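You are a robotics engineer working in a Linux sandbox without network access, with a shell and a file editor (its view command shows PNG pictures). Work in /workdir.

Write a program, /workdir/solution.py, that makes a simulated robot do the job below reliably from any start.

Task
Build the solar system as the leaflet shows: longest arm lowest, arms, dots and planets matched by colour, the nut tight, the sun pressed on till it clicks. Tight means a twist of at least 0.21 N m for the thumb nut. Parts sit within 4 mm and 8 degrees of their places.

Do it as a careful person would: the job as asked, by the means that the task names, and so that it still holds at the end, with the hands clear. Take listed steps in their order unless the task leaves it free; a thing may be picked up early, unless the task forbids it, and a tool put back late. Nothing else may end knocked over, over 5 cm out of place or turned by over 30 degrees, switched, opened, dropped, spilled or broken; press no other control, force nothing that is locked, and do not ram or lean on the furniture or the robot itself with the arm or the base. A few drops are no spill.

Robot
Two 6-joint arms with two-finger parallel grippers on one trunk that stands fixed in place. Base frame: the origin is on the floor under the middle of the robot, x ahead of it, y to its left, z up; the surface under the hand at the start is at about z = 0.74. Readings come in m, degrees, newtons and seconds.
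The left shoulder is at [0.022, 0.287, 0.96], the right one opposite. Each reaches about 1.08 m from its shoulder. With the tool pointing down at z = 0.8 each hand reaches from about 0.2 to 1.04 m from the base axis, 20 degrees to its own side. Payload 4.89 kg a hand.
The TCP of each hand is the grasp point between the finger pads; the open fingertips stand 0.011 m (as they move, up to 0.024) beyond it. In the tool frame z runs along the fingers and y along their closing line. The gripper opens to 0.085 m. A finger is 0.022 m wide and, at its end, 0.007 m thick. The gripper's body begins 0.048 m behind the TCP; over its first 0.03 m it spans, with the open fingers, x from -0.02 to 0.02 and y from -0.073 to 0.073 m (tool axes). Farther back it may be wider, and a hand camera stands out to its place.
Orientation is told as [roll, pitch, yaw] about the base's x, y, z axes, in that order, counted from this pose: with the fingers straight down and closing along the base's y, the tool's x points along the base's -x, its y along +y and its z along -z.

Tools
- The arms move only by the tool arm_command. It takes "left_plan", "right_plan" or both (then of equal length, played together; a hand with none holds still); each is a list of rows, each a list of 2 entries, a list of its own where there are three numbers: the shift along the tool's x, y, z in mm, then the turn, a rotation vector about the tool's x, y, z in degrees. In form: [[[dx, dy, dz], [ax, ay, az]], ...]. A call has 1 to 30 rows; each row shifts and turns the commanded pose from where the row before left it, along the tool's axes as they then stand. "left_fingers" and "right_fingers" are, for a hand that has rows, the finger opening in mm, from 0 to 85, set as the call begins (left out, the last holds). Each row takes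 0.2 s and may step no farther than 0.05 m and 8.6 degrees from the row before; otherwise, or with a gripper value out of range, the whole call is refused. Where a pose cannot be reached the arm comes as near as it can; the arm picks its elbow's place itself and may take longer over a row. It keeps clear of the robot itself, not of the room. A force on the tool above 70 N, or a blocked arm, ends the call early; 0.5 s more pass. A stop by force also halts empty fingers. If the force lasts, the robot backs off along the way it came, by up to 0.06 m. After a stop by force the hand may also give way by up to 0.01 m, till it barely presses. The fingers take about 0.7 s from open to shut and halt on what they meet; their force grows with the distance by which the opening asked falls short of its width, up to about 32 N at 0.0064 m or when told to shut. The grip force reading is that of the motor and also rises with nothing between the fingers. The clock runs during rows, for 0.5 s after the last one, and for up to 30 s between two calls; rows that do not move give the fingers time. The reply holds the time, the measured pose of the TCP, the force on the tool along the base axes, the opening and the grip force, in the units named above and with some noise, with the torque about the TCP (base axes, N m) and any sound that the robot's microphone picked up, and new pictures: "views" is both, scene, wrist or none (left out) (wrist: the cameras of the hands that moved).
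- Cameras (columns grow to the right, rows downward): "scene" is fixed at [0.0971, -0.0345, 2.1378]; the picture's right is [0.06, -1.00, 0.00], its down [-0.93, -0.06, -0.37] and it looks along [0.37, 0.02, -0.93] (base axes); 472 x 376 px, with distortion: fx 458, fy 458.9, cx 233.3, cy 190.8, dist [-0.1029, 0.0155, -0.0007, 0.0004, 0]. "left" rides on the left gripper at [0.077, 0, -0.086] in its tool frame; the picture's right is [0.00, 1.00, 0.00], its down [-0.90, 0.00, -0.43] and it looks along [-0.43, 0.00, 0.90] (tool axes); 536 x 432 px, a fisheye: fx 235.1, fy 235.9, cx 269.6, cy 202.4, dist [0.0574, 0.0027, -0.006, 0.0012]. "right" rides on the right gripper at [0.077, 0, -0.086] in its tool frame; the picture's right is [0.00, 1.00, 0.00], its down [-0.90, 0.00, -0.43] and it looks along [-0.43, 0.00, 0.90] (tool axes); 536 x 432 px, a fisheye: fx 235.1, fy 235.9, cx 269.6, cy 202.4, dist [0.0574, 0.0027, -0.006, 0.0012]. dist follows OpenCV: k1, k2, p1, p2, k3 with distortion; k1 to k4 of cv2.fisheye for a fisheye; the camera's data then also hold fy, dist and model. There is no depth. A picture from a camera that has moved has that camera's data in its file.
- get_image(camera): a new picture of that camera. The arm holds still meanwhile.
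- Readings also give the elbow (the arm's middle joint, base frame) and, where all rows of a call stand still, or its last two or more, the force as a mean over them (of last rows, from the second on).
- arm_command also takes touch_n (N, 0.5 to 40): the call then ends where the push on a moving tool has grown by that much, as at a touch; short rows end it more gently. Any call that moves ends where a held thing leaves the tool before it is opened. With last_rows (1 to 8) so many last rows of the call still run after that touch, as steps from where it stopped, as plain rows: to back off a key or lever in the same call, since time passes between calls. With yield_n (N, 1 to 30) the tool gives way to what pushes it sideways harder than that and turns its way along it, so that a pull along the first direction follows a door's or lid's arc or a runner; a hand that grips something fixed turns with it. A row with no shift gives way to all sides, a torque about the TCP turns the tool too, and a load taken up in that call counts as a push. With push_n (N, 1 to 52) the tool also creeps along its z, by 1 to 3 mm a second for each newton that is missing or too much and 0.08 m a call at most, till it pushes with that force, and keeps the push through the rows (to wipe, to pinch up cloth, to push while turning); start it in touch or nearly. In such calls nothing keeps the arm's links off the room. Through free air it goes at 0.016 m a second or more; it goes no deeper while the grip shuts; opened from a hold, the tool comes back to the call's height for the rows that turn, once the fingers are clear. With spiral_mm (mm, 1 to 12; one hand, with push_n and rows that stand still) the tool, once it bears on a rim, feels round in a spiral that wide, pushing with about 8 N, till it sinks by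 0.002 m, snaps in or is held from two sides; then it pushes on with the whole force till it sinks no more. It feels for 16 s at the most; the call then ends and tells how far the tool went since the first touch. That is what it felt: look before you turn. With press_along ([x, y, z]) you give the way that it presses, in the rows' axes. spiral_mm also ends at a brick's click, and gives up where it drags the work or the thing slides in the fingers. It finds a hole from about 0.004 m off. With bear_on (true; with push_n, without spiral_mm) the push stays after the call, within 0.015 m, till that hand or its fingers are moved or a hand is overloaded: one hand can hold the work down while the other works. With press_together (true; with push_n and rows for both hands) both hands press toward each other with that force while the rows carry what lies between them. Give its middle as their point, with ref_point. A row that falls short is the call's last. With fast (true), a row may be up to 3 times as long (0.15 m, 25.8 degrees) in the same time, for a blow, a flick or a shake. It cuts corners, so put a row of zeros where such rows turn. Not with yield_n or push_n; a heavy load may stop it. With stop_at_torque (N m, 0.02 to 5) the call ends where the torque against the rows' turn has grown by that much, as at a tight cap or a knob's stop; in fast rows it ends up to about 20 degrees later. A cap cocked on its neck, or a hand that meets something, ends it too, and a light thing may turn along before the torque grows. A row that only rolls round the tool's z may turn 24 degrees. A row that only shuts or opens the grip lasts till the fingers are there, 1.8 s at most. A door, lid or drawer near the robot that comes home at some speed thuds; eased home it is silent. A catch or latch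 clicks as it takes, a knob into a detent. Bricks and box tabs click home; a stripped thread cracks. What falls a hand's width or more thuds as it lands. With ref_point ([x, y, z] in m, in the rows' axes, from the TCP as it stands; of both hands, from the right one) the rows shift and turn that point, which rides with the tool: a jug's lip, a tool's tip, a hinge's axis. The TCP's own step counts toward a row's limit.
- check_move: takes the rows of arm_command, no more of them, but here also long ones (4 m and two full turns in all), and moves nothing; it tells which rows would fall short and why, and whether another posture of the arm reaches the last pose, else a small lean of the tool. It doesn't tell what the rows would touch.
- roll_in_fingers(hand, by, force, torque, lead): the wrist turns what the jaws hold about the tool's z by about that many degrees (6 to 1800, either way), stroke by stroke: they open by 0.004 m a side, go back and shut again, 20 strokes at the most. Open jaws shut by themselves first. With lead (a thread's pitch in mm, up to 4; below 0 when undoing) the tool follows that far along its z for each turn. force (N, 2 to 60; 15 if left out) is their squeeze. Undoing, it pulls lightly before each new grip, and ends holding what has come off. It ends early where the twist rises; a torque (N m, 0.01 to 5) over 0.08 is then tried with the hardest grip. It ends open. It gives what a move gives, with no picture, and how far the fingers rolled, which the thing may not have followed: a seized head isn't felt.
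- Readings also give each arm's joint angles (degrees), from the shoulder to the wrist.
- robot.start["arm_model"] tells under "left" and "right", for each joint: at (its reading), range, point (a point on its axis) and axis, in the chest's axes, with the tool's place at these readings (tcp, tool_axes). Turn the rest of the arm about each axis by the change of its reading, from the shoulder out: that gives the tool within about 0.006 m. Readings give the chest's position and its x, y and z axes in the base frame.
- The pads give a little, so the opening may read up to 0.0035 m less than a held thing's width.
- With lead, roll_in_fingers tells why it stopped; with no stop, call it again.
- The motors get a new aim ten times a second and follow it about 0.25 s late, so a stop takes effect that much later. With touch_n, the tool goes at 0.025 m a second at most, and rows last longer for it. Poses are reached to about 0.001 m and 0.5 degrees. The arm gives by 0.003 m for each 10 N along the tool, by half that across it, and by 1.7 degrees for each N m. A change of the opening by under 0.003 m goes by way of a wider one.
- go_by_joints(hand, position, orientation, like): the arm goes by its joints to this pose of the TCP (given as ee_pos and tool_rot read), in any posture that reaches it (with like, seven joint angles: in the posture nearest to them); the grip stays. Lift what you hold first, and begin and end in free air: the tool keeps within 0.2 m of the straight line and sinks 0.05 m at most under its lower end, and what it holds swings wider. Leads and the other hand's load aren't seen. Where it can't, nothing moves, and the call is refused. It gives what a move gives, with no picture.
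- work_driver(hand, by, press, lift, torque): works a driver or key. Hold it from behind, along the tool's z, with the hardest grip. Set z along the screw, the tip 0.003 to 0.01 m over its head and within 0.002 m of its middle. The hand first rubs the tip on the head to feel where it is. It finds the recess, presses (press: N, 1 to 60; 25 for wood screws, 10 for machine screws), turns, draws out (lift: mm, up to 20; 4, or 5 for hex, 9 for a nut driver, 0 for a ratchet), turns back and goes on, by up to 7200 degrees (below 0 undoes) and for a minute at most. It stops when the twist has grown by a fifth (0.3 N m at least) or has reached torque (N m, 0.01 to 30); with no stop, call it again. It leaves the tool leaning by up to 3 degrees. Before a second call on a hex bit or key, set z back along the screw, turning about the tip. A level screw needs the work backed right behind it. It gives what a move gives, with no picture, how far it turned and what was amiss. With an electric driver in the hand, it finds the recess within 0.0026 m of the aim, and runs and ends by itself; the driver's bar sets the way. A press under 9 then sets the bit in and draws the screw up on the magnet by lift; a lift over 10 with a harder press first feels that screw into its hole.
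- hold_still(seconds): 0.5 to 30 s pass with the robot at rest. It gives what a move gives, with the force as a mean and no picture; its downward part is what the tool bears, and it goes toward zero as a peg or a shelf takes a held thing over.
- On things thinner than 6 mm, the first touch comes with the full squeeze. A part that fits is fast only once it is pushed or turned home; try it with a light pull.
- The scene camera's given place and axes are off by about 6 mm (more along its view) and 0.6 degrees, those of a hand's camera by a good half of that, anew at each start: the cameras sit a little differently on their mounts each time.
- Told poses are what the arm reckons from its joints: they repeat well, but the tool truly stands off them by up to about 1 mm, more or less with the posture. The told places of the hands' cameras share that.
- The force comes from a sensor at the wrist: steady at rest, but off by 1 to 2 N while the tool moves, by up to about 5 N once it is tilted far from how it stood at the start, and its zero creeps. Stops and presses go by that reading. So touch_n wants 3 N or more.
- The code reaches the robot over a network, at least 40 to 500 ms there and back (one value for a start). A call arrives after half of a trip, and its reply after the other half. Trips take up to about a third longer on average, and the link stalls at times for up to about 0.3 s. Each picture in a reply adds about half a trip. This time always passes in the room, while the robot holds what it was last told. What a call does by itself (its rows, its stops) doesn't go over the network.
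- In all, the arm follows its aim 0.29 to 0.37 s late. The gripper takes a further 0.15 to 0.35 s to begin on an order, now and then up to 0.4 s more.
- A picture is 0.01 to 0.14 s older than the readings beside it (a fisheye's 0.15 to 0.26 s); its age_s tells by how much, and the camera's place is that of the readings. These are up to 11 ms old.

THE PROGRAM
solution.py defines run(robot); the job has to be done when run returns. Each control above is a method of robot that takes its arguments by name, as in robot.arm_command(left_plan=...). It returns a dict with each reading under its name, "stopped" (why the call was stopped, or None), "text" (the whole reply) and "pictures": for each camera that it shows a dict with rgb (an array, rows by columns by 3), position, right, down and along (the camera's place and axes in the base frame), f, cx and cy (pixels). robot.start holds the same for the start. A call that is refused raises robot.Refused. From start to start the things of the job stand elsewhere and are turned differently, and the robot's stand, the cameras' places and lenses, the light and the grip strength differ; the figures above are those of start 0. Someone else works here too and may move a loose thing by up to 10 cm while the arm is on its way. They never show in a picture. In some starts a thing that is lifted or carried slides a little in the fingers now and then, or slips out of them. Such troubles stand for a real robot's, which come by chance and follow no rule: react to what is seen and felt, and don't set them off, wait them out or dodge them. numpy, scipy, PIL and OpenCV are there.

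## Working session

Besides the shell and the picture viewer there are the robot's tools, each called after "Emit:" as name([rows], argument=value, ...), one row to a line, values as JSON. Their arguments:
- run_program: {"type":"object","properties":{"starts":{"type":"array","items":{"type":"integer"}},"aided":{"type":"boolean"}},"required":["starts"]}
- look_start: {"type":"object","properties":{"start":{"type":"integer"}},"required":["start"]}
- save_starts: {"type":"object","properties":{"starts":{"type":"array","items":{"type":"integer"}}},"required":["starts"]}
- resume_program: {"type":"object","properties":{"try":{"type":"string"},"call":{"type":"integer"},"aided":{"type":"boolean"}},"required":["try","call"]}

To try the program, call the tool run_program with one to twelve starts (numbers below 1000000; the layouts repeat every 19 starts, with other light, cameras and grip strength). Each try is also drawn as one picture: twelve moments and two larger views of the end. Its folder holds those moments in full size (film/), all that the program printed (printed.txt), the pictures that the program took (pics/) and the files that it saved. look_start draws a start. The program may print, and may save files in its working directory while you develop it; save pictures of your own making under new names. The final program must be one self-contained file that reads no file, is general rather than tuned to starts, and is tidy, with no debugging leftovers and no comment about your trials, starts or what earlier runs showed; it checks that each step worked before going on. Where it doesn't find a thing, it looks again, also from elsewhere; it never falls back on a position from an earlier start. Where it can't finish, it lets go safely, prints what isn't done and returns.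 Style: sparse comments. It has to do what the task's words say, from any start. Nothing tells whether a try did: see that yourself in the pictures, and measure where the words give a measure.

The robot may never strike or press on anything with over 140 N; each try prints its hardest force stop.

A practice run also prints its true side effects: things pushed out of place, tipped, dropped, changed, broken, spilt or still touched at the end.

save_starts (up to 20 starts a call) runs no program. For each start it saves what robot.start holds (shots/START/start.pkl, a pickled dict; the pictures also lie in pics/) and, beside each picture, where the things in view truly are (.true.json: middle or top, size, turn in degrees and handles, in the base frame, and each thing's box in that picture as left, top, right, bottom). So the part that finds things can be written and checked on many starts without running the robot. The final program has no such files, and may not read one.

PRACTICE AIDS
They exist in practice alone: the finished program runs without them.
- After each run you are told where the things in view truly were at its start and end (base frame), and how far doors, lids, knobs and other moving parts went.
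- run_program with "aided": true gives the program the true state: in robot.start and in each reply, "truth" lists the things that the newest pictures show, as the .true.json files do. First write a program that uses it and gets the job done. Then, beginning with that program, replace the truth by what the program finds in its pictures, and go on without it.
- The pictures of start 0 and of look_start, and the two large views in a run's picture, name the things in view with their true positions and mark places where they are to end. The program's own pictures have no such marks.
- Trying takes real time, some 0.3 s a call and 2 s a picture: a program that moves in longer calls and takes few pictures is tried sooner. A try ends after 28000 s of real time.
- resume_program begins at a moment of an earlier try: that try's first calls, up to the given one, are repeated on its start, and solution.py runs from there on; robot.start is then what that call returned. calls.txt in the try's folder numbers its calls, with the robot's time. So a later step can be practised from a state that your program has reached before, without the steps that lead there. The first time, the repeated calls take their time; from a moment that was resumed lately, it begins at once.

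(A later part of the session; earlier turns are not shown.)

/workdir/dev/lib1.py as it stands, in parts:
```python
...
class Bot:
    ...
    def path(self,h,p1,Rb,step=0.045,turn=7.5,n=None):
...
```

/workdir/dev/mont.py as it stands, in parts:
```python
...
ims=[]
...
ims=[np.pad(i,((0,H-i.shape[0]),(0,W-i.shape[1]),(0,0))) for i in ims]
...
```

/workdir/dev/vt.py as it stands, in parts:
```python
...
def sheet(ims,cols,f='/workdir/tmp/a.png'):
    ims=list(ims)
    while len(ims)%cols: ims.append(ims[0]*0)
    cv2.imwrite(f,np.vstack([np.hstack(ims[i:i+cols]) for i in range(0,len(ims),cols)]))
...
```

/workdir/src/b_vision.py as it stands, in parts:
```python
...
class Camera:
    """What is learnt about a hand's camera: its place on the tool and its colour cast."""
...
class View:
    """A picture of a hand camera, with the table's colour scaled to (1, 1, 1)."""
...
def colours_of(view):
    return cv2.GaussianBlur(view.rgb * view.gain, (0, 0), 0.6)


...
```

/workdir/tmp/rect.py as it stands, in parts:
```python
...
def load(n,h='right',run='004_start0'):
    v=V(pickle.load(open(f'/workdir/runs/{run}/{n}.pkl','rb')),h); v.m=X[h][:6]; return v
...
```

```bash
cd /workdir && cat dev/lib1.py dev/cal0.py dev/vt.py dev/build.py dev/mont.py tmp/t1.py
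```

```text
import math, pickle, time
import cv2
import numpy as np
from scipy.spatial.transform import Rotation as Rot

R0 = np.diag([-1.0, 1.0, -1.0])
UP = np.array([0, 0, 1.0])
CAM_P = np.array([0.077, 0, -0.086])
CAM_R = np.array([[0, 1, 0], [-0.9026, 0, -0.4305], [-0.4305, 0, 0.9026]]).T
Z=[[0,0,0],[0,0,0]]
def unit(v):
    v = np.asarray(v, float)
    return v / np.linalg.norm(v)
def rot(axis, deg):
    return Rot.from_rotvec(unit(axis) * math.radians(deg)).as_matrix()
def down(yaw=0, pitch=0, roll=0):
    return Rot.from_euler('xyz', [roll, pitch, yaw], degrees=True).as_matrix() @ R0
def ik(h,p,R):
    s=1 if h=='left' else -1
    P0=np.array([0.06,0.42*s,0.96]); z=R[:,2]
    W=p-0.242*z; v=W-P0
    th=math.atan2(v[1],v[0])+s*math.asin(0.134/math.hypot(v[0],v[1]))
    u=np.array([math.cos(th),math.sin(th),0]); n=np.cross(UP,u)
    e=unit(np.cross(z,n)); A=W-0.1*e-P0
    return math.hypot(A@u,A[2]), math.degrees(math.atan2(np.cross(-e,R[:,0])@z,-e@R[:,0])), e
class Bot:
    def __init__(self, robot):
        self.robot = robot
        self.last = robot.start
        self.aim = {h:self.pose(h) for h in ('left','right')}
    def pose(self, h):
        r = self.last
        return np.array(r[h + '_ee_pos']), Rot.from_euler('xyz', r[h + '_tool_rot'], degrees=True).as_matrix() @ R0
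    def path(self,h,p1,Rb,step=0.045,turn=7.5,n=None):
        p0,Ra=self.aim[h]; p1=np.array(p1,float)
        qa,qb=ik(h,p0,Ra)[1],ik(h,p1,Rb)[1]
        def at(t):
            p=p0+(p1-p0)*t; z=unit(Ra[:,2]*(1-t)+Rb[:,2]*t)
            x=rot(z,qa+(qb-qa)*t)@-ik(h,p,np.array([z,z,z]).T)[2]
            return p,np.array([x,np.cross(z,x),z]).T
        n=n or 1
        while True:
            P=[at(i/n) for i in range(n+1)]
            if all(np.linalg.norm(a[0]-b[0])<step and Rot.from_matrix(a[1].T@b[1]).magnitude()<math.radians(turn) for a,b in zip(P,P[1:])): return P[1:]
            n+=1
    def play(self,paths,fingers={},rest=0,views=None,**kw):
        n=max(map(len,paths.values()))+rest
        for i in range(0,n,30):
            a={}
            for h,P in paths.items():
                rows=[]
                for k in range(i,min(n,i+30)):
                    p,R=P[min(k,len(P)-1)]; p0,Ra=self.aim[h]
                    rows.append([(Ra.T@(p-p0)*1000).round(5).tolist(),Rot.from_matrix(Ra.T@R).as_rotvec(degrees=True).round(5).tolist()])
                    self.aim[h]=(p,R)
                a[h+'_plan']=rows
                if fingers.get(h) is not None: a[h+'_fingers']=fingers[h]
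            if views and i+30>=n: a['views']=views
            self.last=r=self.robot.arm_command(**a,**kw)
            if r['stopped']:
                print('stopped',r['stopped'])
                for h in paths: self.aim[h]=self.pose(h)
                break
        return r
    def move(self,h,p,R=None,fingers=None,step=0.045,**kw):
        return self.play({h:self.path(h,p,self.aim[h][1] if R is None else R,step)},{h:fingers},**kw)
    def grip(self,h,w,n=1,**kw):
        return self.play({h:[self.aim[h]]*n},{h:w},**kw)
    def show(self, h, tag=''):
        r = self.last; p,R=self.pose(h); a,A=self.aim[h]
        print(tag, 't', r['time_s'], 'p', r[h + '_ee_pos'], 'err',((p-a)*1000).round(1),Rot.from_matrix(R@A.T).as_rotvec(degrees=True).round(1), 'F', r[h + '_wrist_force'], 'w', r[h + '_width'], 'g', r[h + '_gripper_force'], {k:v for k,v in r.items() if not k.startswith(('left','right','chest','text','pict','truth','time')) and v})
    def save(self,name):
        pickle.dump(self.last, open(name + '.pkl', 'wb'))
def lookpose(target,R,dist):
    return np.array(target) - R @ CAM_R[:, 2] * dist - R @ CAM_P
import sys; sys.path.insert(0,'/workdir/dev')
from lib1 import *
from scipy.optimize import least_squares
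np.set_printoptions(suppress=True,precision=2,linewidth=170)
class V:
    def __init__(s,d,h,mode='cam'):
        c=s.c=d['pictures'][h]; s.h=h; s.im=c['rgb'].astype('f4')
        s.C=Rot.from_matrix(np.array([c['right'],c['down'],c['along']]).T).as_matrix(); s.p=c['position']
        if mode=='tool':
            s.p=np.array(d[h+'_ee_pos'])+s.C@CAM_R.T@CAM_P
        s.m=np.zeros(6); s.off=np.zeros(3)
    def pose(s): return s.p+s.off+s.C@CAM_R.T@s.m[:3]/1000, s.C@Rot.from_rotvec(s.m[3:],degrees=True).as_matrix()
    def proj(s,P):
        p,C=s.pose(); c=s.c; q=(P-p)@C
        r=np.hypot(q[...,0],q[...,1]); t=np.arctan2(r,q[...,2]); k=c['dist']
        td=t*(1+k[0]*t**2+k[1]*t**4+k[2]*t**6+k[3]*t**8)*getattr(s,'fs',1)
        return np.stack([c['f']*td*q[...,0]/r+c['cx']+getattr(s,'dc',(0,0))[0],c['fy']*td*q[...,1]/r+c['cy']+getattr(s,'dc',(0,0))[1]],-1)
    def at(s,P):
        return cv2.remap(s.im,s.proj(P).astype('f4'),None,cv2.INTER_CUBIC)
def dots(b,r=0.065):
    a=np.radians(b[3]+45*np.arange(8)); return np.array(b[:3])+r*np.c_[np.cos(a),np.sin(a),0*a]
def measure(v,b):
    out=[]
    a=np.arange(32)*np.pi/16; D=np.c_[np.cos(a),np.sin(a),0*a]; rr=np.arange(0.002,0.0175,0.0002)
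    for k,c in enumerate(dots(b)):
        for it in range(4):
            g=v.at(c+D[:,None]*rr[:,None])@[.3,.59,.11]; g=g[:,:-6]-g[:,6:]
            r=rr[3:-3][g.argmax(1)]; A=np.c_[D[:,:2],a*0+1]; w=a*0+1
            for j in range(6):
                x=np.linalg.lstsq(A*w[:,None],r*w,rcond=None)[0]; w=1/(1+((A@x-r)/0.0006)**2)
            c=c+[x[0],x[1],0]
        if (abs(A@x-r)<0.0009).mean()>0.93: out.append((k,v.proj(c),x[2]))
    return out
def calib(s,mode,names,extra=False,run='006',hands=('left','right'),quiet=False):
  res={}
  for h in hands:
    ds=[pickle.load(open(f'/workdir/runs/{run}_start{s}/{n.replace("H",h)}.pkl','rb')) for n in names]
    t=[t for t in ds[-1]['truth'] if 'base' in t['name']][0]; b=[*t['centre'][:2],0.762,t['yaw']]
    vs=[V(d,h,mode) for d in ds]
    x=np.r_[np.zeros(6),np.array(b)*[1000,1000,1000,1],65,0,0,0]
    for it in range(4):
        M=[measure(v,x[6:10]/[1000,1000,1000,1]) for v in vs]
        def f(x,per=False):
            D=dots(x[6:10]/[1000,1000,1000,1],x[10]/1000); o=[]
            for v,m in zip(vs,M):
                v.m=x[:6]
                if extra: v.fs=1+x[11]/100; v.dc=x[12:14]
                o.append(np.array([v.proj(D[k])-u for k,u,r in m]).ravel())
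            return o if per else np.concatenate(o+[x[:6]*[.03,.03,.03,.3,.3,.3],x[11:]*0.001])
        x=least_squares(f,x,loss='soft_l1',f_scale=0.2).x
    if not quiet: print(s,h,mode,x,'dot r %.2f'%(1000*np.mean([r for m in M for k,u,r in m])),'rms %.3f'%f(x).std(),[len(m) for m in M])
    res[h]=x
  return res
if __name__=='__main__':
    names=['survey0','survey3']+['cal_H%d'%k for k in range(5)]
    for s in (0,3,13):
        for mode in ('cam','tool'): calib(s,mode,names)
        calib(s,'cam',names,True)
import sys,pickle,time; sys.path.insert(0,'/workdir/dev')
from sol import *
np.set_printoptions(suppress=True,precision=2,linewidth=170)
def draw(v,items,sc=3,size=110,at=None):
    c=v.project(items[0][1][:3,3] if at is None else at); x0,y0=(c-size/2).astype(int)
    im=cv2.warpAffine(v.rgb[...,::-1],np.array([[sc,0,-x0*sc],[0,sc,-y0*sc]],float),(int(size*sc),)*2,flags=cv2.INTER_CUBIC)
    for t,pose in items:
        P,n=edge_points(t,pose,v,())
        for u in v.project(P): cv2.circle(im,tuple(np.round((u-[x0,y0])*sc).astype(int)),0,(0,255,0),1)
    return im[::-1,::-1].copy()
def sheet(ims,cols,f='/workdir/tmp/a.png'):
    ims=list(ims)
    while len(ims)%cols: ims.append(ims[0]*0)
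    cv2.imwrite(f,np.vstack([np.hstack(ims[i:i+cols]) for i in range(0,len(ims),cols)]))
def truepose(t):
    n=t['name']; c=np.array(t['centre']); R=turn(Z,t['yaw'])
    if 'planet arm' in n:
        k=n.split()[0]; c=c-R[:,0]*(t['size'][0]/2-0.015); c[2]=t['foot_top_z'][0]; return k+' arm',frame(c,R)
    if 'base' in n: c[2]=TABLE; return 'base',frame(c,R)
    n=n.split()[-1]
    if n in BALLS: c[2]-=(BALLS[n][1]-BALLS[n][2])/2000*math.cos(math.radians(t['tilt']))
    return n,frame(c,R)
import glob,sys
parts=[open(f).read().rstrip()+'\n' for f in sorted(glob.glob('/workdir/src/[a-y]_*.py'))]
src='\n\n'.join(parts)
open('/workdir/dev/sol.py','w').write(src)
if 'final' in sys.argv:
    open('/workdir/solution.py','w').write('\n'.join(l for l in src.split('\n') if not l.rstrip().endswith('#DBG')))
elif 'dev' in sys.argv:
    open('/workdir/solution.py','w').write(src+'\n\n'+open('/workdir/src/z_debug.py').read()+''.join('\n\n'+open(a).read() for a in sys.argv[2:]))
import sys,pickle,cv2,numpy as np
# mont.py dir scale cols crop(x0,y0,x1,y1 | -) names...
d,sc,cols,crop=sys.argv[1],float(sys.argv[2]),int(sys.argv[3]),sys.argv[4]
ims=[]
for n in sys.argv[5:]:
    c=crop
    if '@' in n: n,c=n.split('@')
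    if n.endswith('.png'): im=cv2.imread(f'{d}/{n}')
    else: im=list(pickle.load(open(f'{d}/{n}.pkl','rb'))['pictures'].values())[0]['rgb'][...,::-1]
    if im.shape[1]==536: im=im[::-1,::-1]
    if c!='-':
        x0,y0,x1,y1=map(int,c.split(',')); im=im[y0:y1,x0:x1]
    im=cv2.resize(np.ascontiguousarray(im),None,fx=sc,fy=sc,interpolation=cv2.INTER_CUBIC)
    cv2.putText(im,n,(5,15),0,0.5,(0,255,255),1); ims.append(im)
H=max(i.shape[0] for i in ims);W=max(i.shape[1] for i in ims)
ims=[np.pad(i,((0,H-i.shape[0]),(0,W-i.shape[1]),(0,0))) for i in ims]
while len(ims)%cols: ims.append(ims[0]*0)
cv2.imwrite('/workdir/tmp/a.png',np.vstack([np.hstack(ims[i:i+cols]) for i in range(0,len(ims),cols)]))
import sys; sys.path.insert(0,'/workdir/dev')
import cal0
from vt import *
T=make_things(); ims=[]; stats={}
for s in (0,3,7,13):
    Xc=cal0.calib(s,'tool',(['survey0','survey3','cal_H0'] if s!=7 else [])+['cal_H%d'%k for k in range(1,5)],quiet=True)
    cams={h:Camera() for h in Xc}; V=[]
    for h in cams: cams[h].mount=frame(CAMERA[:3,3]+Xc[h][:3]*MM,CAMERA[:3,:3]@Rotation.from_rotvec(Xc[h][3:6],degrees=True).as_matrix())
    for n in ['survey%d'%k for k in range(4)]+['cal_%s%d'%(h,k) for h in Xc for k in range(5)]:
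        d=pickle.load(open(f'/workdir/runs/006_start{s}/{n}.pkl','rb'))
        V+=[View(cams[h],p,d[h+'_ee_pos'],d[h+'_width']) for h,p in d['pictures'].items()]
    o=[]
    for t in d['truth']:
        n,P=truepose(t); th=T[n]; t0=time.time()
        vs=sorted([v for v in V if v.shows(P[:3,3])],key=lambda v:np.linalg.norm(v.eye-P[:3,3]))[:8]
        Q,sh=fit(th,P,vs,loose(3,3,0,3 if th.kind=='arm' else 0))
        o.append('%s %s %.2f'%(n[:6],((Q-P)[:3,3]*1000).round(1),sh))
        if s==0: ims.append(draw(vs[0],[(th,Q)],2,130,at=np.array(t['centre'])))
        for v in vs:
            pts={'arm':grid(span(20,45,3),[0],[6])*MM,'ball':grid((-.5,0,.5),(-.5,0,.5),[0])*th.radius,'ring':circle(24.5,2,count=9)*MM,'base':circle(40,22,count=9)*MM}[th.kind]
            stats.setdefault(n,[]).append(v.lookup(colours_of(v),v.project(carry(Q,pts))))
    print(s,'; '.join(o),time.time()-t0)
for n,c in stats.items():
    h=cv2.cvtColor(np.vstack(c)[None].astype('f4'),cv2.COLOR_RGB2HSV)[0]; h[:,0]=(h[:,0]+30)%360-30
    print(n,*np.percentile(h,[8,50,92],axis=0).T)
ims.append(cv2.resize(V[0].rgb[...,::-1]//2+V[0].clear[...,None]*100,(260,260)))
sheet(ims,6)
```

View /workdir/start0/pics/000_scene.png

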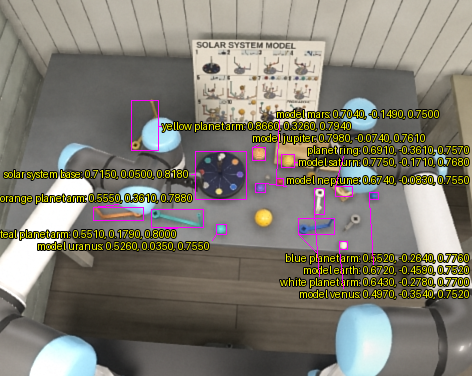

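```bash
cd /workdir && cat solution.py | sed -n '60,200p'; ls runs/006_start0 runs/008_start0 runs/004_start0; python3 -c "
import pickle
d=pickle.load(open('runs/006_start0/survey0.pkl','rb'))
print(d.keys())
for t in d['truth']: print(t)
print(d['text'])
"
```

```text
            if r['stopped']:
                print('stopped',r['stopped'])
                for h in paths: self.aim[h]=self.pose(h)
                break
        return r
    def move(self,h,p,R=None,fingers=None,step=0.045,**kw):
        return self.play({h:self.path(h,p,self.aim[h][1] if R is None else R,step)},{h:fingers},**kw)
    def grip(self,h,w,n=1,**kw):
        return self.play({h:[self.aim[h]]*n},{h:w},**kw)
    def show(self, h, tag=''):
        r = self.last; p,R=self.pose(h); a,A=self.aim[h]
        print(tag, 't', r['time_s'], 'p', r[h + '_ee_pos'], 'err',((p-a)*1000).round(1),Rot.from_matrix(R@A.T).as_rotvec(degrees=True).round(1), 'F', r[h + '_wrist_force'], 'w', r[h + '_width'], 'g', r[h + '_gripper_force'], {k:v for k,v in r.items() if not k.startswith(('left','right','chest','text','pict','truth','time')) and v})
    def save(self,name):
        pickle.dump(self.last, open(name + '.pkl', 'wb'))
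def lookpose(target,R,dist):
    return np.array(target) - R @ CAM_R[:, 2] * dist - R @ CAM_P
def hd(a): return np.array([math.cos(math.radians(a)),math.sin(math.radians(a)),0])
POST=np.array([0.715,0.0505,0])
def expA(b):
    h='left'
    b.move('right',[0.60,-0.15,0.90],down(60,-45))
    hub=np.array([0.704,0.406,0.74])-hd(75)*0.0815
    b.move(h,hub+UP*0.22,down(75),45); b.move(h,hub+UP*0.0255,rest=2,views='wrist'); b.save('a0')
    b.grip(h,0,3,views='wrist'); b.show(h,'grip'); b.save('a1')
    b.move(h,hub+UP*0.22); b.move(h,POST+UP*0.94,down(-90),rest=2,views='wrist'); b.save('a2'); b.show(h,'over')
    b.move(h,POST+UP*0.855,touch_n=6,rest=2); b.show(h,'down')
    b.grip(h,45,5); b.move(h,POST+UP*0.97)
    b.grip('right',85,views='wrist'); b.save('a3')
    hub=np.array([0.551,0.179,0.74])-hd(-101)*0.0725
    R=down(49,55); off=lambda R:-R@[-0.011,0,0.0237]+UP*0.0015
    b.move(h,hub+UP*0.22,R,45); b.move(h,hub+off(R)+UP*0.03); b.move(h,hub+off(R),touch_n=5,rest=2,views='wrist'); b.save('a4'); b.show(h,'at teal')
    b.grip(h,0,3); b.show(h,'grip')
    b.move(h,hub+UP*0.22); R=down(195,55); b.move(h,POST+UP*0.95+off(R),R);b.move(h,POST+UP*0.905+off(R),R,rest=2,views='wrist'); b.save('a5'); b.show(h,'over')
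    b.grip('right',85,views='wrist'); b.save('a6')
    for z in (0.87,0.85,0.82,0.79,0.765):
        r=b.move(h,POST+UP*z+off(R),touch_n=6); b.show(h,'down')
        if r['stopped']: print(r['text'][-300:]); break
    b.grip(h,None,3); b.show(h,'rest')
    b.grip('right',85,views='wrist'); b.save('a7')
    b.grip(h,45,2); b.show(h,'open'); b.move(h,b.aim[h][0]+UP*0.2); b.show(h,'up')
def expB(b):
    h='right'; M=np.array([0.55,-0.15,1.0])
    R=down(-70,-70); b.move('left',lookpose(M,R,0.16),R); b.show('left')
    for n,c,w,yaw in (('sat',[.775,-.171,.765],45,90),('mer',[.716,-.1055,.749],19,90),('jup',[.798,-.074,.761],44,0),('earth',[.672,-.459,.752],26,0),('sun',[.567,-.098,.766],55,0),('nut',[.7255,-.2515,.756],30,0)):
        p=np.array(c)+UP*0.017
        b.move(h,[p[0],p[1],0.95],down(yaw),w+14); b.move(h,p+UP*0.03); b.move(h,p,touch_n=5); b.grip(h,0,2); b.show(h,n)
        b.move(h,[p[0],p[1],0.95],rest=1,views='wrist'); b.save('own_'+n)
        for k,pt in enumerate((55,0) if n in('sat','nut','mer') else (55,)):
            R=down(-70,pt); b.move(h,M-R[:,2]*0.017,R); b.grip('left',85,views='wrist'); b.save('%s%d'%(n,k))
        b.move(h,[p[0],p[1],0.95],down(yaw)); b.move(h,p+UP*0.01); b.move(h,p,touch_n=4); b.grip(h,w+14); b.move(h,[p[0],p[1],0.95])
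def expC(b):
    h='right'
    b.move('left',[0.66,0.13,0.90],down(-60,-55))
    p=np.array([.7255,-.2515,0.768])
    b.move(h,[p[0],p[1],0.95],down(0),44); b.move(h,p+UP*0.03); b.move(h,p,touch_n=5); b.grip(h,0,2); b.show(h,'nut')
    b.move(h,[p[0],p[1],0.95]); b.move(h,POST+UP*0.94,down(30)); b.show(h,'over')
    b.move(h,POST+UP*0.88,touch_n=4); b.show(h,'touch'); b.grip('left',85,views='wrist'); b.save('c0')
    for i in range(2):
        b.last=r=b.robot.roll_in_fingers(hand=h,by=720,lead=1.25,force=15); b.aim[h]=b.pose(h); b.show(h,'roll'); print(r['right_tool_rot'],r['right_ft_torque'],r['text'][:150],'...',r['text'][-300:])
        b.grip('left',85,views='wrist'); b.save('c%d'%(i+1))
    b.grip(h,50); b.move(h,b.aim[h][0]+UP*0.06); b.grip('left',85,views='wrist'); b.save('c3')
def expD(b):
    h='right'
    b.move('left',[0.66,0.13,0.90],down(-60,-55))
    p=np.array([.567,-.098,0.775])
    b.move(h,[p[0],p[1],0.95],down(0),70); b.move(h,p+UP*0.03); b.move(h,p,touch_n=5); b.grip(h,0,2); b.show(h,'sun')
    b.move(h,[p[0],p[1],0.96]); b.move(h,POST+UP*0.95,down(0)); b.show(h,'over')
    b.move(h,POST+UP*0.90,touch_n=4); b.show(h,'touch'); b.grip('left',85,views='wrist'); b.save('d0')
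    r=b.grip(h,None,10,push_n=8,spiral_mm=3); b.show(h,'spiral'); print(r['text'][-200:]); b.grip('left',85,views='wrist'); b.save('d1')
    for f in (12,18,25,35):
        r=b.grip(h,None,6,push_n=f); b.show(h,'push%d'%f)
    b.grip('left',85,views='wrist'); b.save('d2')
    b.aim[h]=b.pose(h)
    b.grip(h,70,2); b.move(h,b.aim[h][0]+UP*0.06); b.show(h,'up');b.grip('left',85,views='wrist'); b.save('d3')
    b.move('left',[0.5,0.4,1.0],down())
    b.move(h,[0.60,0.05,0.98],down(90),0); b.move(h,[0.60,0.05,0.775]); b.move(h,[0.60,0.05,0.755],touch_n=3,step=0.002); b.show(h,'table')
    b.move(h,[0.60,0.05,0.772]); b.move(h,[0.614,0.05,0.772],rest=3); b.show(h,'side')
    for x in (0.618,0.621,0.624): b.move(h,[x,0.05,0.772],step=0.001); b.show(h,'side')
def run(robot):
    b = Bot(robot)
    x=robot.start['left_ee_pos'][0]; print(x)
    {0.5415:expA,0.6549:expB,0.5217:expC}.get(x,expD)(b)
runs/004_start0:
base_top.pkl
blue_a.pkl
blue_b.pkl
calls.txt
film
film.png
grey_a.pkl
leafA.pkl
leafB.pkl
nut_a.pkl
nut_b.pkl
pics
planets.pkl
post_a.pkl
post_b.pkl
post_c.pkl
post_d.pkl
printed.txt
purple_b.pkl
ring_a.pkl
ring_b.pkl
solution.py
sun_b.pkl

runs/006_start0:
cal_left0.pkl
cal_left1.pkl
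cal_left2.pkl
cal_left3.pkl
cal_left4.pkl
cal_right0.pkl
cal_right1.pkl
cal_right2.pkl
cal_right3.pkl
cal_right4.pkl
calls.txt
film
film.png
pics
printed.txt
solution.py
survey0.pkl
survey1.pkl
survey2.pkl
survey3.pkl

runs/008_start0:
a0.pkl
a1.pkl
a2.pkl
a3.pkl
a4.pkl
a5.pkl
a6.pkl
a7.pkl
calls.txt
film
film.png
pics
printed.txt
solution.py
dict_keys(['stopped', 'text', 'time_s', 'left_ee_pos', 'left_tool_rot', 'left_wrist_force', 'left_mean force', 'left_ft_torque', 'left_width', 'left_gripper_force', 'left_joint angles', 'left_elbow', 'right_ee_pos', 'right_tool_rot', 'right_wrist_force', 'right_mean force', 'right_ft_torque', 'right_width', 'right_gripper_force', 'right_joint angles', 'right_elbow', "left joints allow a turn about the tool's z of", "right joints allow a turn about the tool's z of", 'chest position', 'chest axes', 'truth', 'pictures'])
{'name': 'solar system base', 'centre': [0.715, 0.05, 0.818], 'size': [0.168, 0.168, 0.157], 'yaw': -90.0, 'tilt': 0, 'foot_top_z': [0.74, 0.897]}
{'name': 'purple planet arm', 'centre': [0.704, 0.406, 0.806], 'size': [0.193, 0.03, 0.132], 'yaw': 75.0, 'tilt': 0, 'foot_top_z': [0.74, 0.872]}
{'name': 'model neptune', 'centre': [0.674, -0.083, 0.755], 'size': [0.031, 0.031, 0.03], 'yaw': -90.0, 'tilt': 0, 'foot_top_z': [0.74, 0.77]}
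{'name': 'teal planet arm', 'centre': [0.551, 0.179, 0.8], 'size': [0.175, 0.03, 0.12], 'yaw': -101.0, 'tilt': 0, 'foot_top_z': [0.74, 0.86]}
{'name': 'model uranus', 'centre': [0.526, 0.035, 0.755], 'size': [0.032, 0.032, 0.031], 'yaw': -155.0, 'tilt': 0, 'foot_top_z': [0.74, 0.771]}
{'name': 'yellow planet arm', 'centre': [0.866, 0.326, 0.794], 'size': [0.157, 0.03, 0.108], 'yaw': -24.0, 'tilt': 0, 'foot_top_z': [0.74, 0.848]}
{'name': 'model saturn', 'centre': [0.775, -0.171, 0.768], 'size': [0.045, 0.045, 0.036], 'yaw': -72.0, 'tilt': 0, 'foot_top_z': [0.75, 0.786]}
{'name': 'planet ring', 'centre': [0.691, -0.361, 0.757], 'size': [0.058, 0.058, 0.004], 'yaw': -54.0, 'tilt': 0, 'foot_top_z': [0.755, 0.759]}
{'name': 'orange planet arm', 'centre': [0.555, 0.361, 0.788], 'size': [0.139, 0.03, 0.096], 'yaw': 101.0, 'tilt': 0, 'foot_top_z': [0.74, 0.836]}
{'name': 'model jupiter', 'centre': [0.798, -0.074, 0.761], 'size': [0.044, 0.044, 0.042], 'yaw': 98.0, 'tilt': 0, 'foot_top_z': [0.74, 0.782]}
{'name': 'red planet arm', 'centre': [0.75, 0.2, 0.782], 'size': [0.121, 0.03, 0.084], 'yaw': -141.0, 'tilt': 0, 'foot_top_z': [0.74, 0.824]}
{'name': 'model mars', 'centre': [0.704, -0.149, 0.75], 'size': [0.022, 0.022, 0.02], 'yaw': -49.0, 'tilt': 0, 'foot_top_z': [0.74, 0.76]}
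{'name': 'blue planet arm', 'centre': [0.552, -0.264, 0.776], 'size': [0.105, 0.03, 0.071], 'yaw': -77.0, 'tilt': 0, 'foot_top_z': [0.74, 0.811]}
{'name': 'model earth', 'centre': [0.672, -0.459, 0.752], 'size': [0.026, 0.026, 0.024], 'yaw': 130.0, 'tilt': 0, 'foot_top_z': [0.74, 0.764]}
{'name': 'white planet arm', 'centre': [0.643, -0.278, 0.77], 'size': [0.089, 0.03, 0.059], 'yaw': 173.0, 'tilt': 0, 'foot_top_z': [0.74, 0.799]}
{'name': 'model venus', 'centre': [0.497, -0.354, 0.752], 'size': [0.025, 0.025, 0.023], 'yaw': -34.0, 'tilt': 0, 'foot_top_z': [0.74, 0.763]}
time_s: 2.2
left_ee_pos: [0.5201, 0.1398, 1.0005]
left_tool_rot: [0.0, 0.0, 0.0]
left_wrist_force: [-1.0, -0.7, 0.6]
left_mean force: [-0.94, -0.1, 0.58]
left_ft_torque: [0.11, -0.15, 0.01]
left_width: 0.0853
left_gripper_force: 0.1
left_joint angles: [16.9, 7.5, 0.0, 103.2, 110.7, 90.0, 17.0]
left_elbow: [0.111, 0.397, 1.381]
right_ee_pos: [0.5194, -0.4402, 0.9997]
right_tool_rot: [0.1, 0.0, 0.1]
right_wrist_force: [0.2, 0.7, 0.2]
right_mean force: [-0.36, -0.34, 0.28]
right_ft_torque: [-0.1, 0.03, 0.0]
right_width: 0.0853
right_gripper_force: 0.0
right_joint angles: [-19.5, -3.4, 0.0, 114.8, 111.3, 89.9, -19.6]
right_elbow: [0.0381, -0.405, 1.3838]
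left joints allow a turn about the tool's z of: [190.0, -150.0]
right joints allow a turn about the tool's z of: [190.0, -150.0]
chest position: [0.0001, 0.0, 0.96]
chest axes: [[1.0, 0.0, 0.0], [0.0, 1.0, 0.0], [0.0, 0.0, 1.0]]
```

```bash
cd /workdir && cat > tmp/m2.py <<'E'
import sys,pickle,cv2,numpy as np
d=sys.argv[1]; ims=[]
for n in sys.argv[3:]:
    r=pickle.load(open(f'{d}/{n}.pkl','rb'))
    for h,p in r['pictures'].items():
        if h!='scene': ims.append(np.ascontiguousarray(p['rgb'][::-1,::-1,::-1]))
c=int(sys.argv[2])
while len(ims)%c: ims.append(ims[0]*0)
cv2.imwrite('/workdir/tmp/a.png',np.vstack([np.hstack(ims[i:i+c]) for i in range(0,len(ims),c)]))
E
python3 tmp/m2.py runs/006_start13 4 survey2 survey1 survey3 survey0; cp tmp/a.png tmp/b.png; python3 dev/mont.py runs/004_start0 1.6 2 - leafA leafB
```

```text
(no output)
```

View /workdir/tmp/b.png

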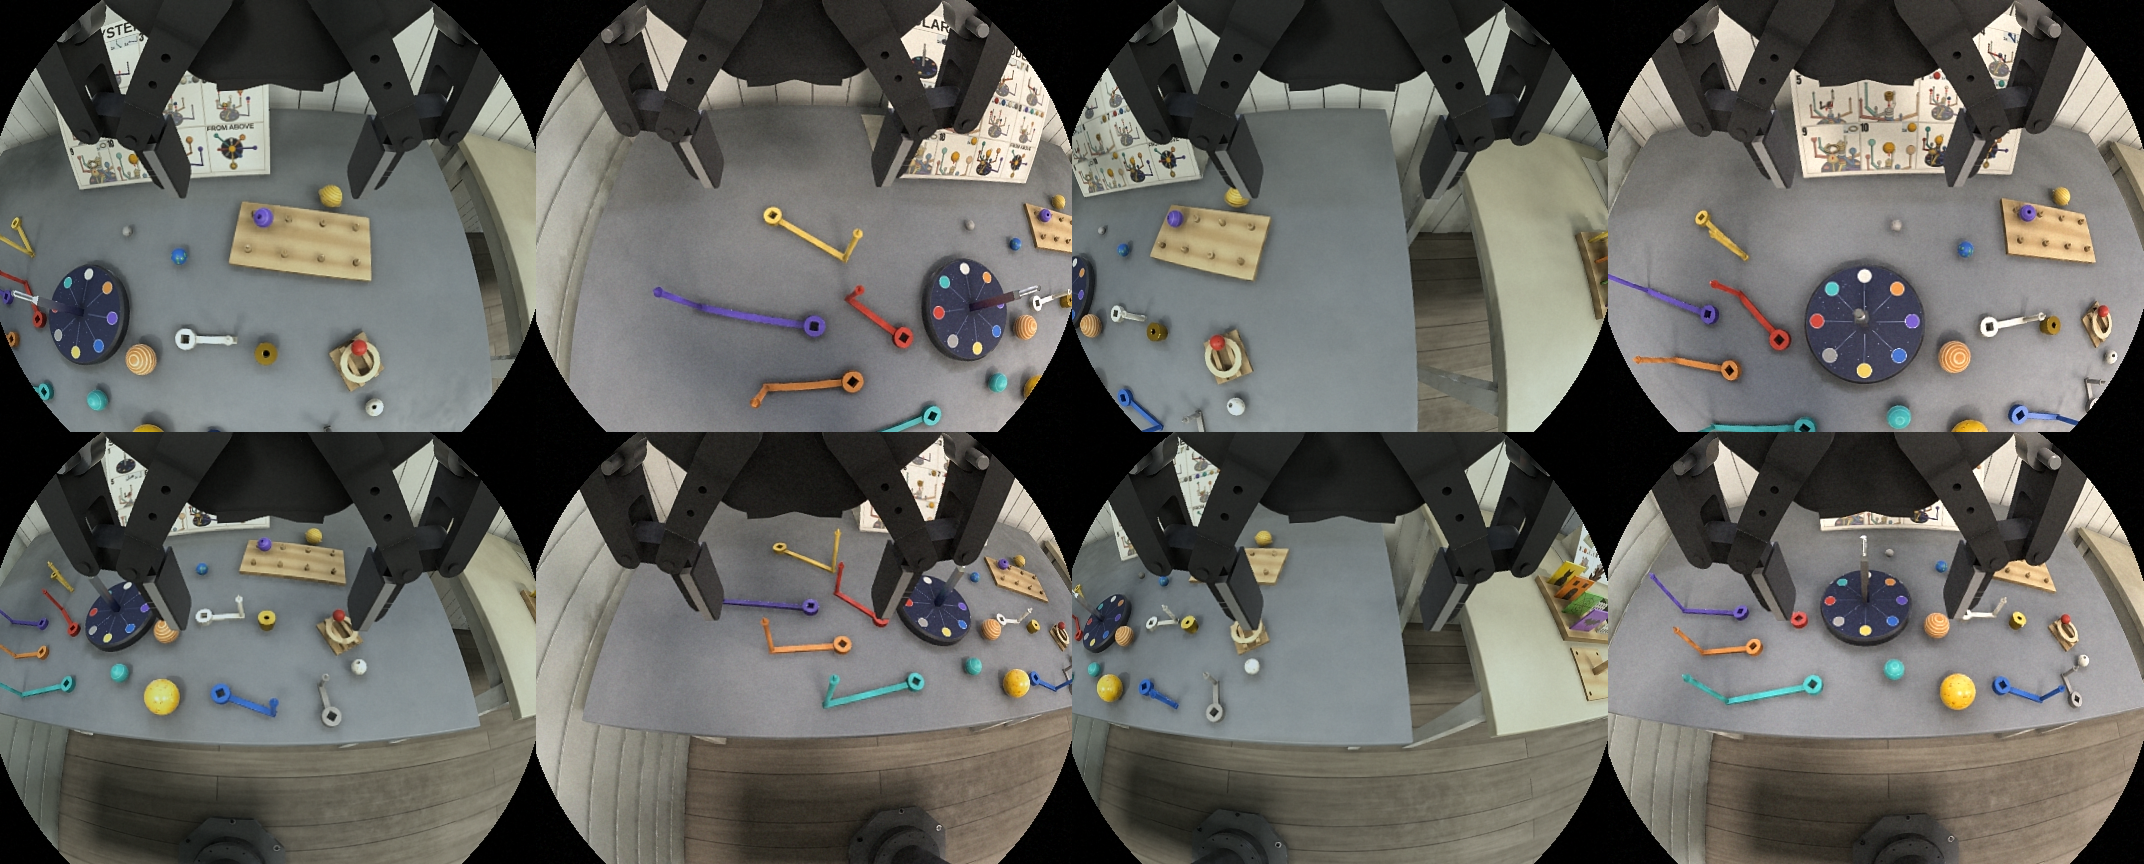

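View /workdir/tmp/a.png

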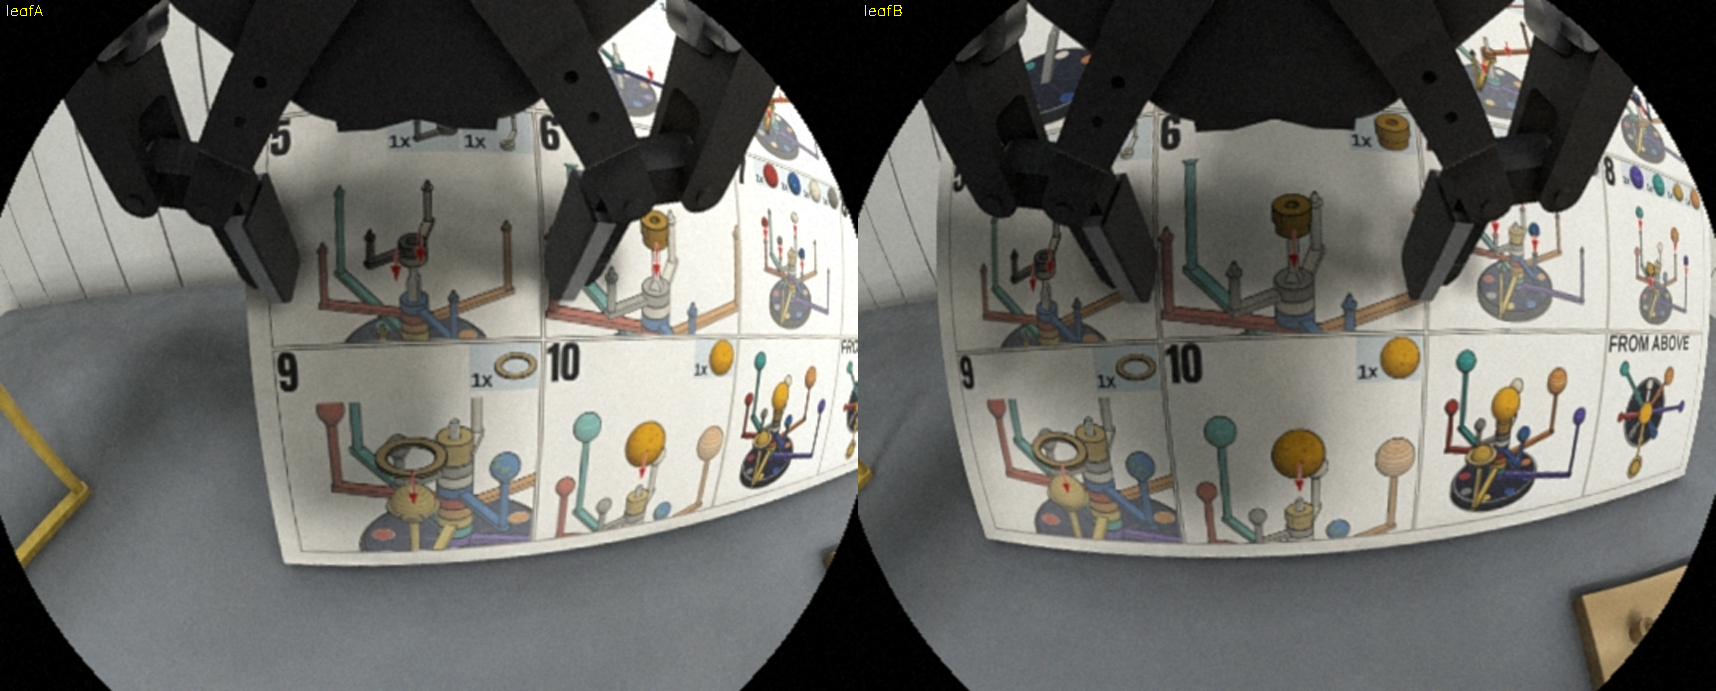

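```bash
cd /workdir
cat > tmp/t2.py <<'E'
import sys; sys.path.insert(0,'/workdir/dev')
from vt import *
ims=[]
for s in (0,3,7,13):
    cam=Camera(); V=[]
    for n in ['survey%d'%k for k in range(4)]:
        d=pickle.load(open(f'/workdir/runs/006_start{s}/{n}.pkl','rb')); h='right'
        V.append(View(cam,d['pictures'][h],d[h+'_ee_pos'],d[h+'_width']))
    v=V[2 if s!=7 else 3]
    c=colours_of(v); bg=cv2.medianBlur(v.rgb,41)*v.gain+0.02
    r=c/bg
    lum=r.mean(2); warm=cv2.GaussianBlur((r[...,0]-r[...,2])/(lum+0.01),(0,0),1)
    sl=(slice(20,300),slice(40,500))
    ims+=[v.rgb[sl][::-1,::-1,::-1],cv2.cvtColor(np.clip(128+(lum-1)*300,0,255).astype('u1')[sl][::-1,::-1],8),cv2.cvtColor(np.clip(128+warm*500,0,255).astype('u1')[sl][::-1,::-1],8)]
sheet(ims,3)
E
python3 dev/build.py; python3 tmp/t2.py
```

```text
(no output)
```

View /workdir/tmp/a.png

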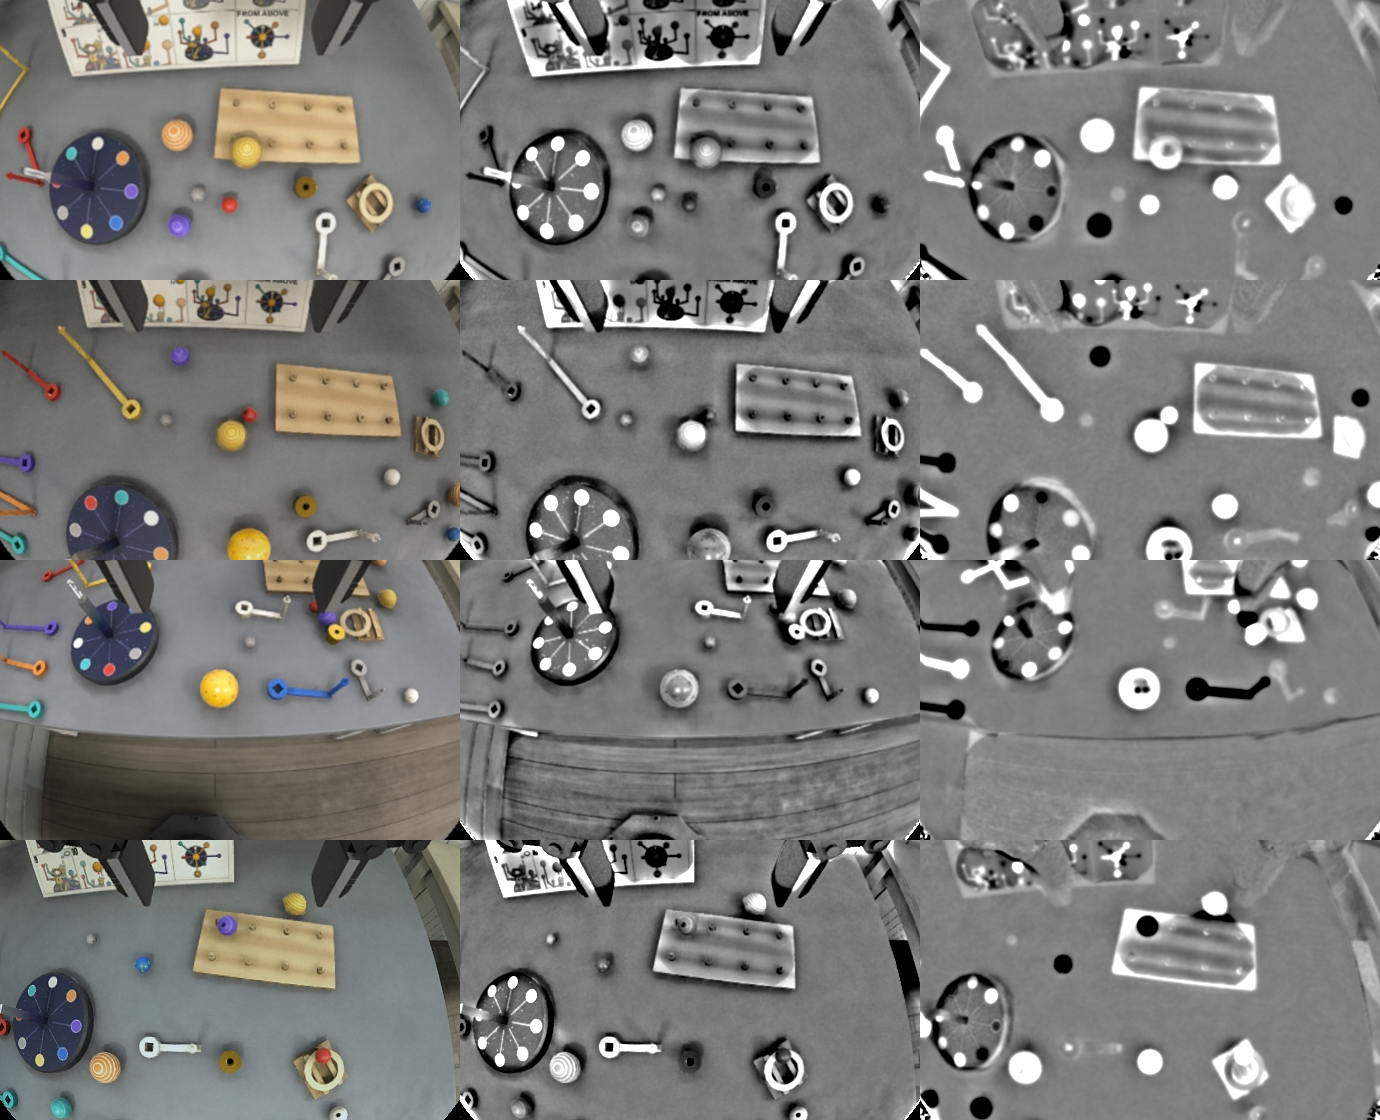

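```bash
cd /workdir && python3 -c "
import pickle,glob,numpy as np
d=pickle.load(open('shots/0/start.pkl','rb'))
for h in ('left','right'):
  m=d['arm_model'][h]
  print({k:v for k,v in m.items() if k!='joints'} if isinstance(m,dict) else '')
  for j in m['joints']: print(j)
for s in range(19):
  d=pickle.load(open(f'shots/{s}/start.pkl','rb')); p=d['pictures']['left']
  print(s,d['chest position'],d['left_ee_pos'],d['left_tool_rot'],d['right_ee_pos'],p['rgb'].shape,round(p['f']),round(p['cx']),round(p['cy']))
"; grep -n "stopped\|text" -r runs/008_start0/printed.txt | head; cat runs/008_start0/printed.txt | cut -c1-220 | head -30
```

```text
{'at': [15.79, 8.12, 0.0, 96.96, 105.07, 89.99, 15.84], 'range': [[-170.0, 170.0], [-95.0, 112.0], [0.0, 0.0], [2.0, 164.0], [-66.0, 273.0], [-170.0, 170.0], [-175.0, 175.0]], 'point': [[0.06, 0.42, 0.0], [0.0225, 0.2872, 0.0], [0.0225, 0.2872, 0.0], [0.1159, 0.3969, 0.4207], [0.4801, 0.294, 0.3187], [0.4456, 0.1718, 0.3187], [0.5418, 0.1445, 0.2187]], 'axis': [[0.0, 0.0, -1.0], [0.272, 0.9623, 0.0], [0.0, 0.0, 0.0], [0.272, 0.9623, 0.0], [-0.272, -0.9623, 0.0], [0.9623, -0.272, -0.0002], [0.0003, 0.0001, 1.0]], 'slides': [False, False, False, False, False, False, False], 'tcp': [0.5417, 0.1445, 0.0767], 'tool_axes': [[-1.0, -0.0009, 0.0003], [-0.0009, 1.0, -0.0001], [-0.0003, -0.0001, -1.0]]}
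9:stopped stopped in row 1 (left hand): the force on the tool changed by as much as was asked; the commanded pose now lies on the row's line, as far along as the tool got
10:down t 58.2 p [0.7026, 0.0466, 0.8814] err [0. 0. 0.] [0. 0. 0.] F [-0.6, -0.1, -0.7] w 0.0295 g 31.4 {'stopped': "stopped in row 1 (left hand): the force on the tool changed by as much as was asked; the commanded pose now lies on the row's line, as far along as the tool got", 'stopped in row 1 (left hand)': "the force on the tool changed by as much as was asked; the commanded pose now lies on the row's line, as far along as the tool got"}
14:stopped in row 1 (left hand): the force on the tool changed by as much as was asked; the commanded pose now lies on the row's line, as far along as the tool got
0.5415
grip t 10.4 p [0.6836, 0.3278, 0.765] err [ 0.7  0.5 -0.5] [-0.2 -0.1 -0.1] F [-0.7, 0.0, 0.7] w 0.03 g 31.7 {}
over t 18.2 p [0.7153, 0.0499, 0.9388] err [ 0.3 -0.6 -1.2] [0.1 0.  0.2] F [-0.6, 0.2, -0.1] w 0.03 g 31.7 {}
down t 23.0 p [0.7154, 0.0502, 0.854] err [ 0.4 -0.3 -1. ] [ 0.1 -0.1  0.3] F [0.2, -0.1, 0.4] w 0.03 g 31.7 {}
at teal t 37.1 p [0.5739, 0.2598, 0.7629] err [ 0.5 -0.3 -1.2] [ 0.  -0.   0.1] F [0.1, -0.7, -1.1] w 0.0455 g 0.1 {}
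grip t 39.3 p [0.5739, 0.2598, 0.763] err [ 0.5 -0.3 -1.1] [ 0.  -0.   0.1] F [0.2, -0.3, -0.7] w 0.0295 g 31.5 {}
over t 52.9 p [0.7031, 0.0467, 0.9271] err [ 0.8 -0.4 -2. ] [-0.   0.1 -0.1] F [-0.6, 0.3, 0.4] w 0.0295 g 31.6 {}
down t 56.6 p [0.703, 0.0467, 0.8921] err [ 0.7 -0.4 -2. ] [-0.   0.1 -0.1] F [-0.8, 0.6, 0.2] w 0.0295 g 31.9 {}
stopped stopped in row 1 (left hand): the force on the tool changed by as much as was asked; the commanded pose now lies on the row's line, as far along as the tool got
down t 58.2 p [0.7026, 0.0466, 0.8814] err [0. 0. 0.] [0. 0. 0.] F [-0.6, -0.1, -0.7] w 0.0295 g 31.4 {'stopped': "stopped in row 1 (left hand): the force on the tool changed by as much as was asked; the commanded pose n
n about the tool's z of: [20.0, -320.0]
chest position: [0.0001, 0.0, 0.96]
chest axes: [[1.0, 0.0, 0.0], [0.0, 1.0, 0.0], [0.0, 0.0, 1.0]]
stopped in row 1 (left hand): the force on the tool changed by as much as was asked; the commanded pose now lies on the row's line, as far along as the tool got
rest t 59.6 p [0.7027, 0.0466, 0.8811] err [ 0.1  0.  -0.3] [0. 0. 0.] F [-0.8, 0.7, -0.2] w 0.0295 g 32.0 {}
open t 62.4 p [0.7027, 0.0466, 0.8811] err [ 0.1  0.  -0.3] [0. 0. 0.] F [-0.4, 0.7, -0.1] w 0.0452 g 0.2 {}
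up t 64.2 p [0.7025, 0.0464, 1.0816] err [-0.1 -0.2  0.2] [-0.   0.1 -0. ] F [-0.2, 0.3, 0.3] w 0.0452 g 0.0 {}Traceback (most recent call last):
  File "<string>", line 7, in <module>
    for j in m['joints']: print(j)
             ~^^^^^^^^^^
KeyError: 'joints'
```

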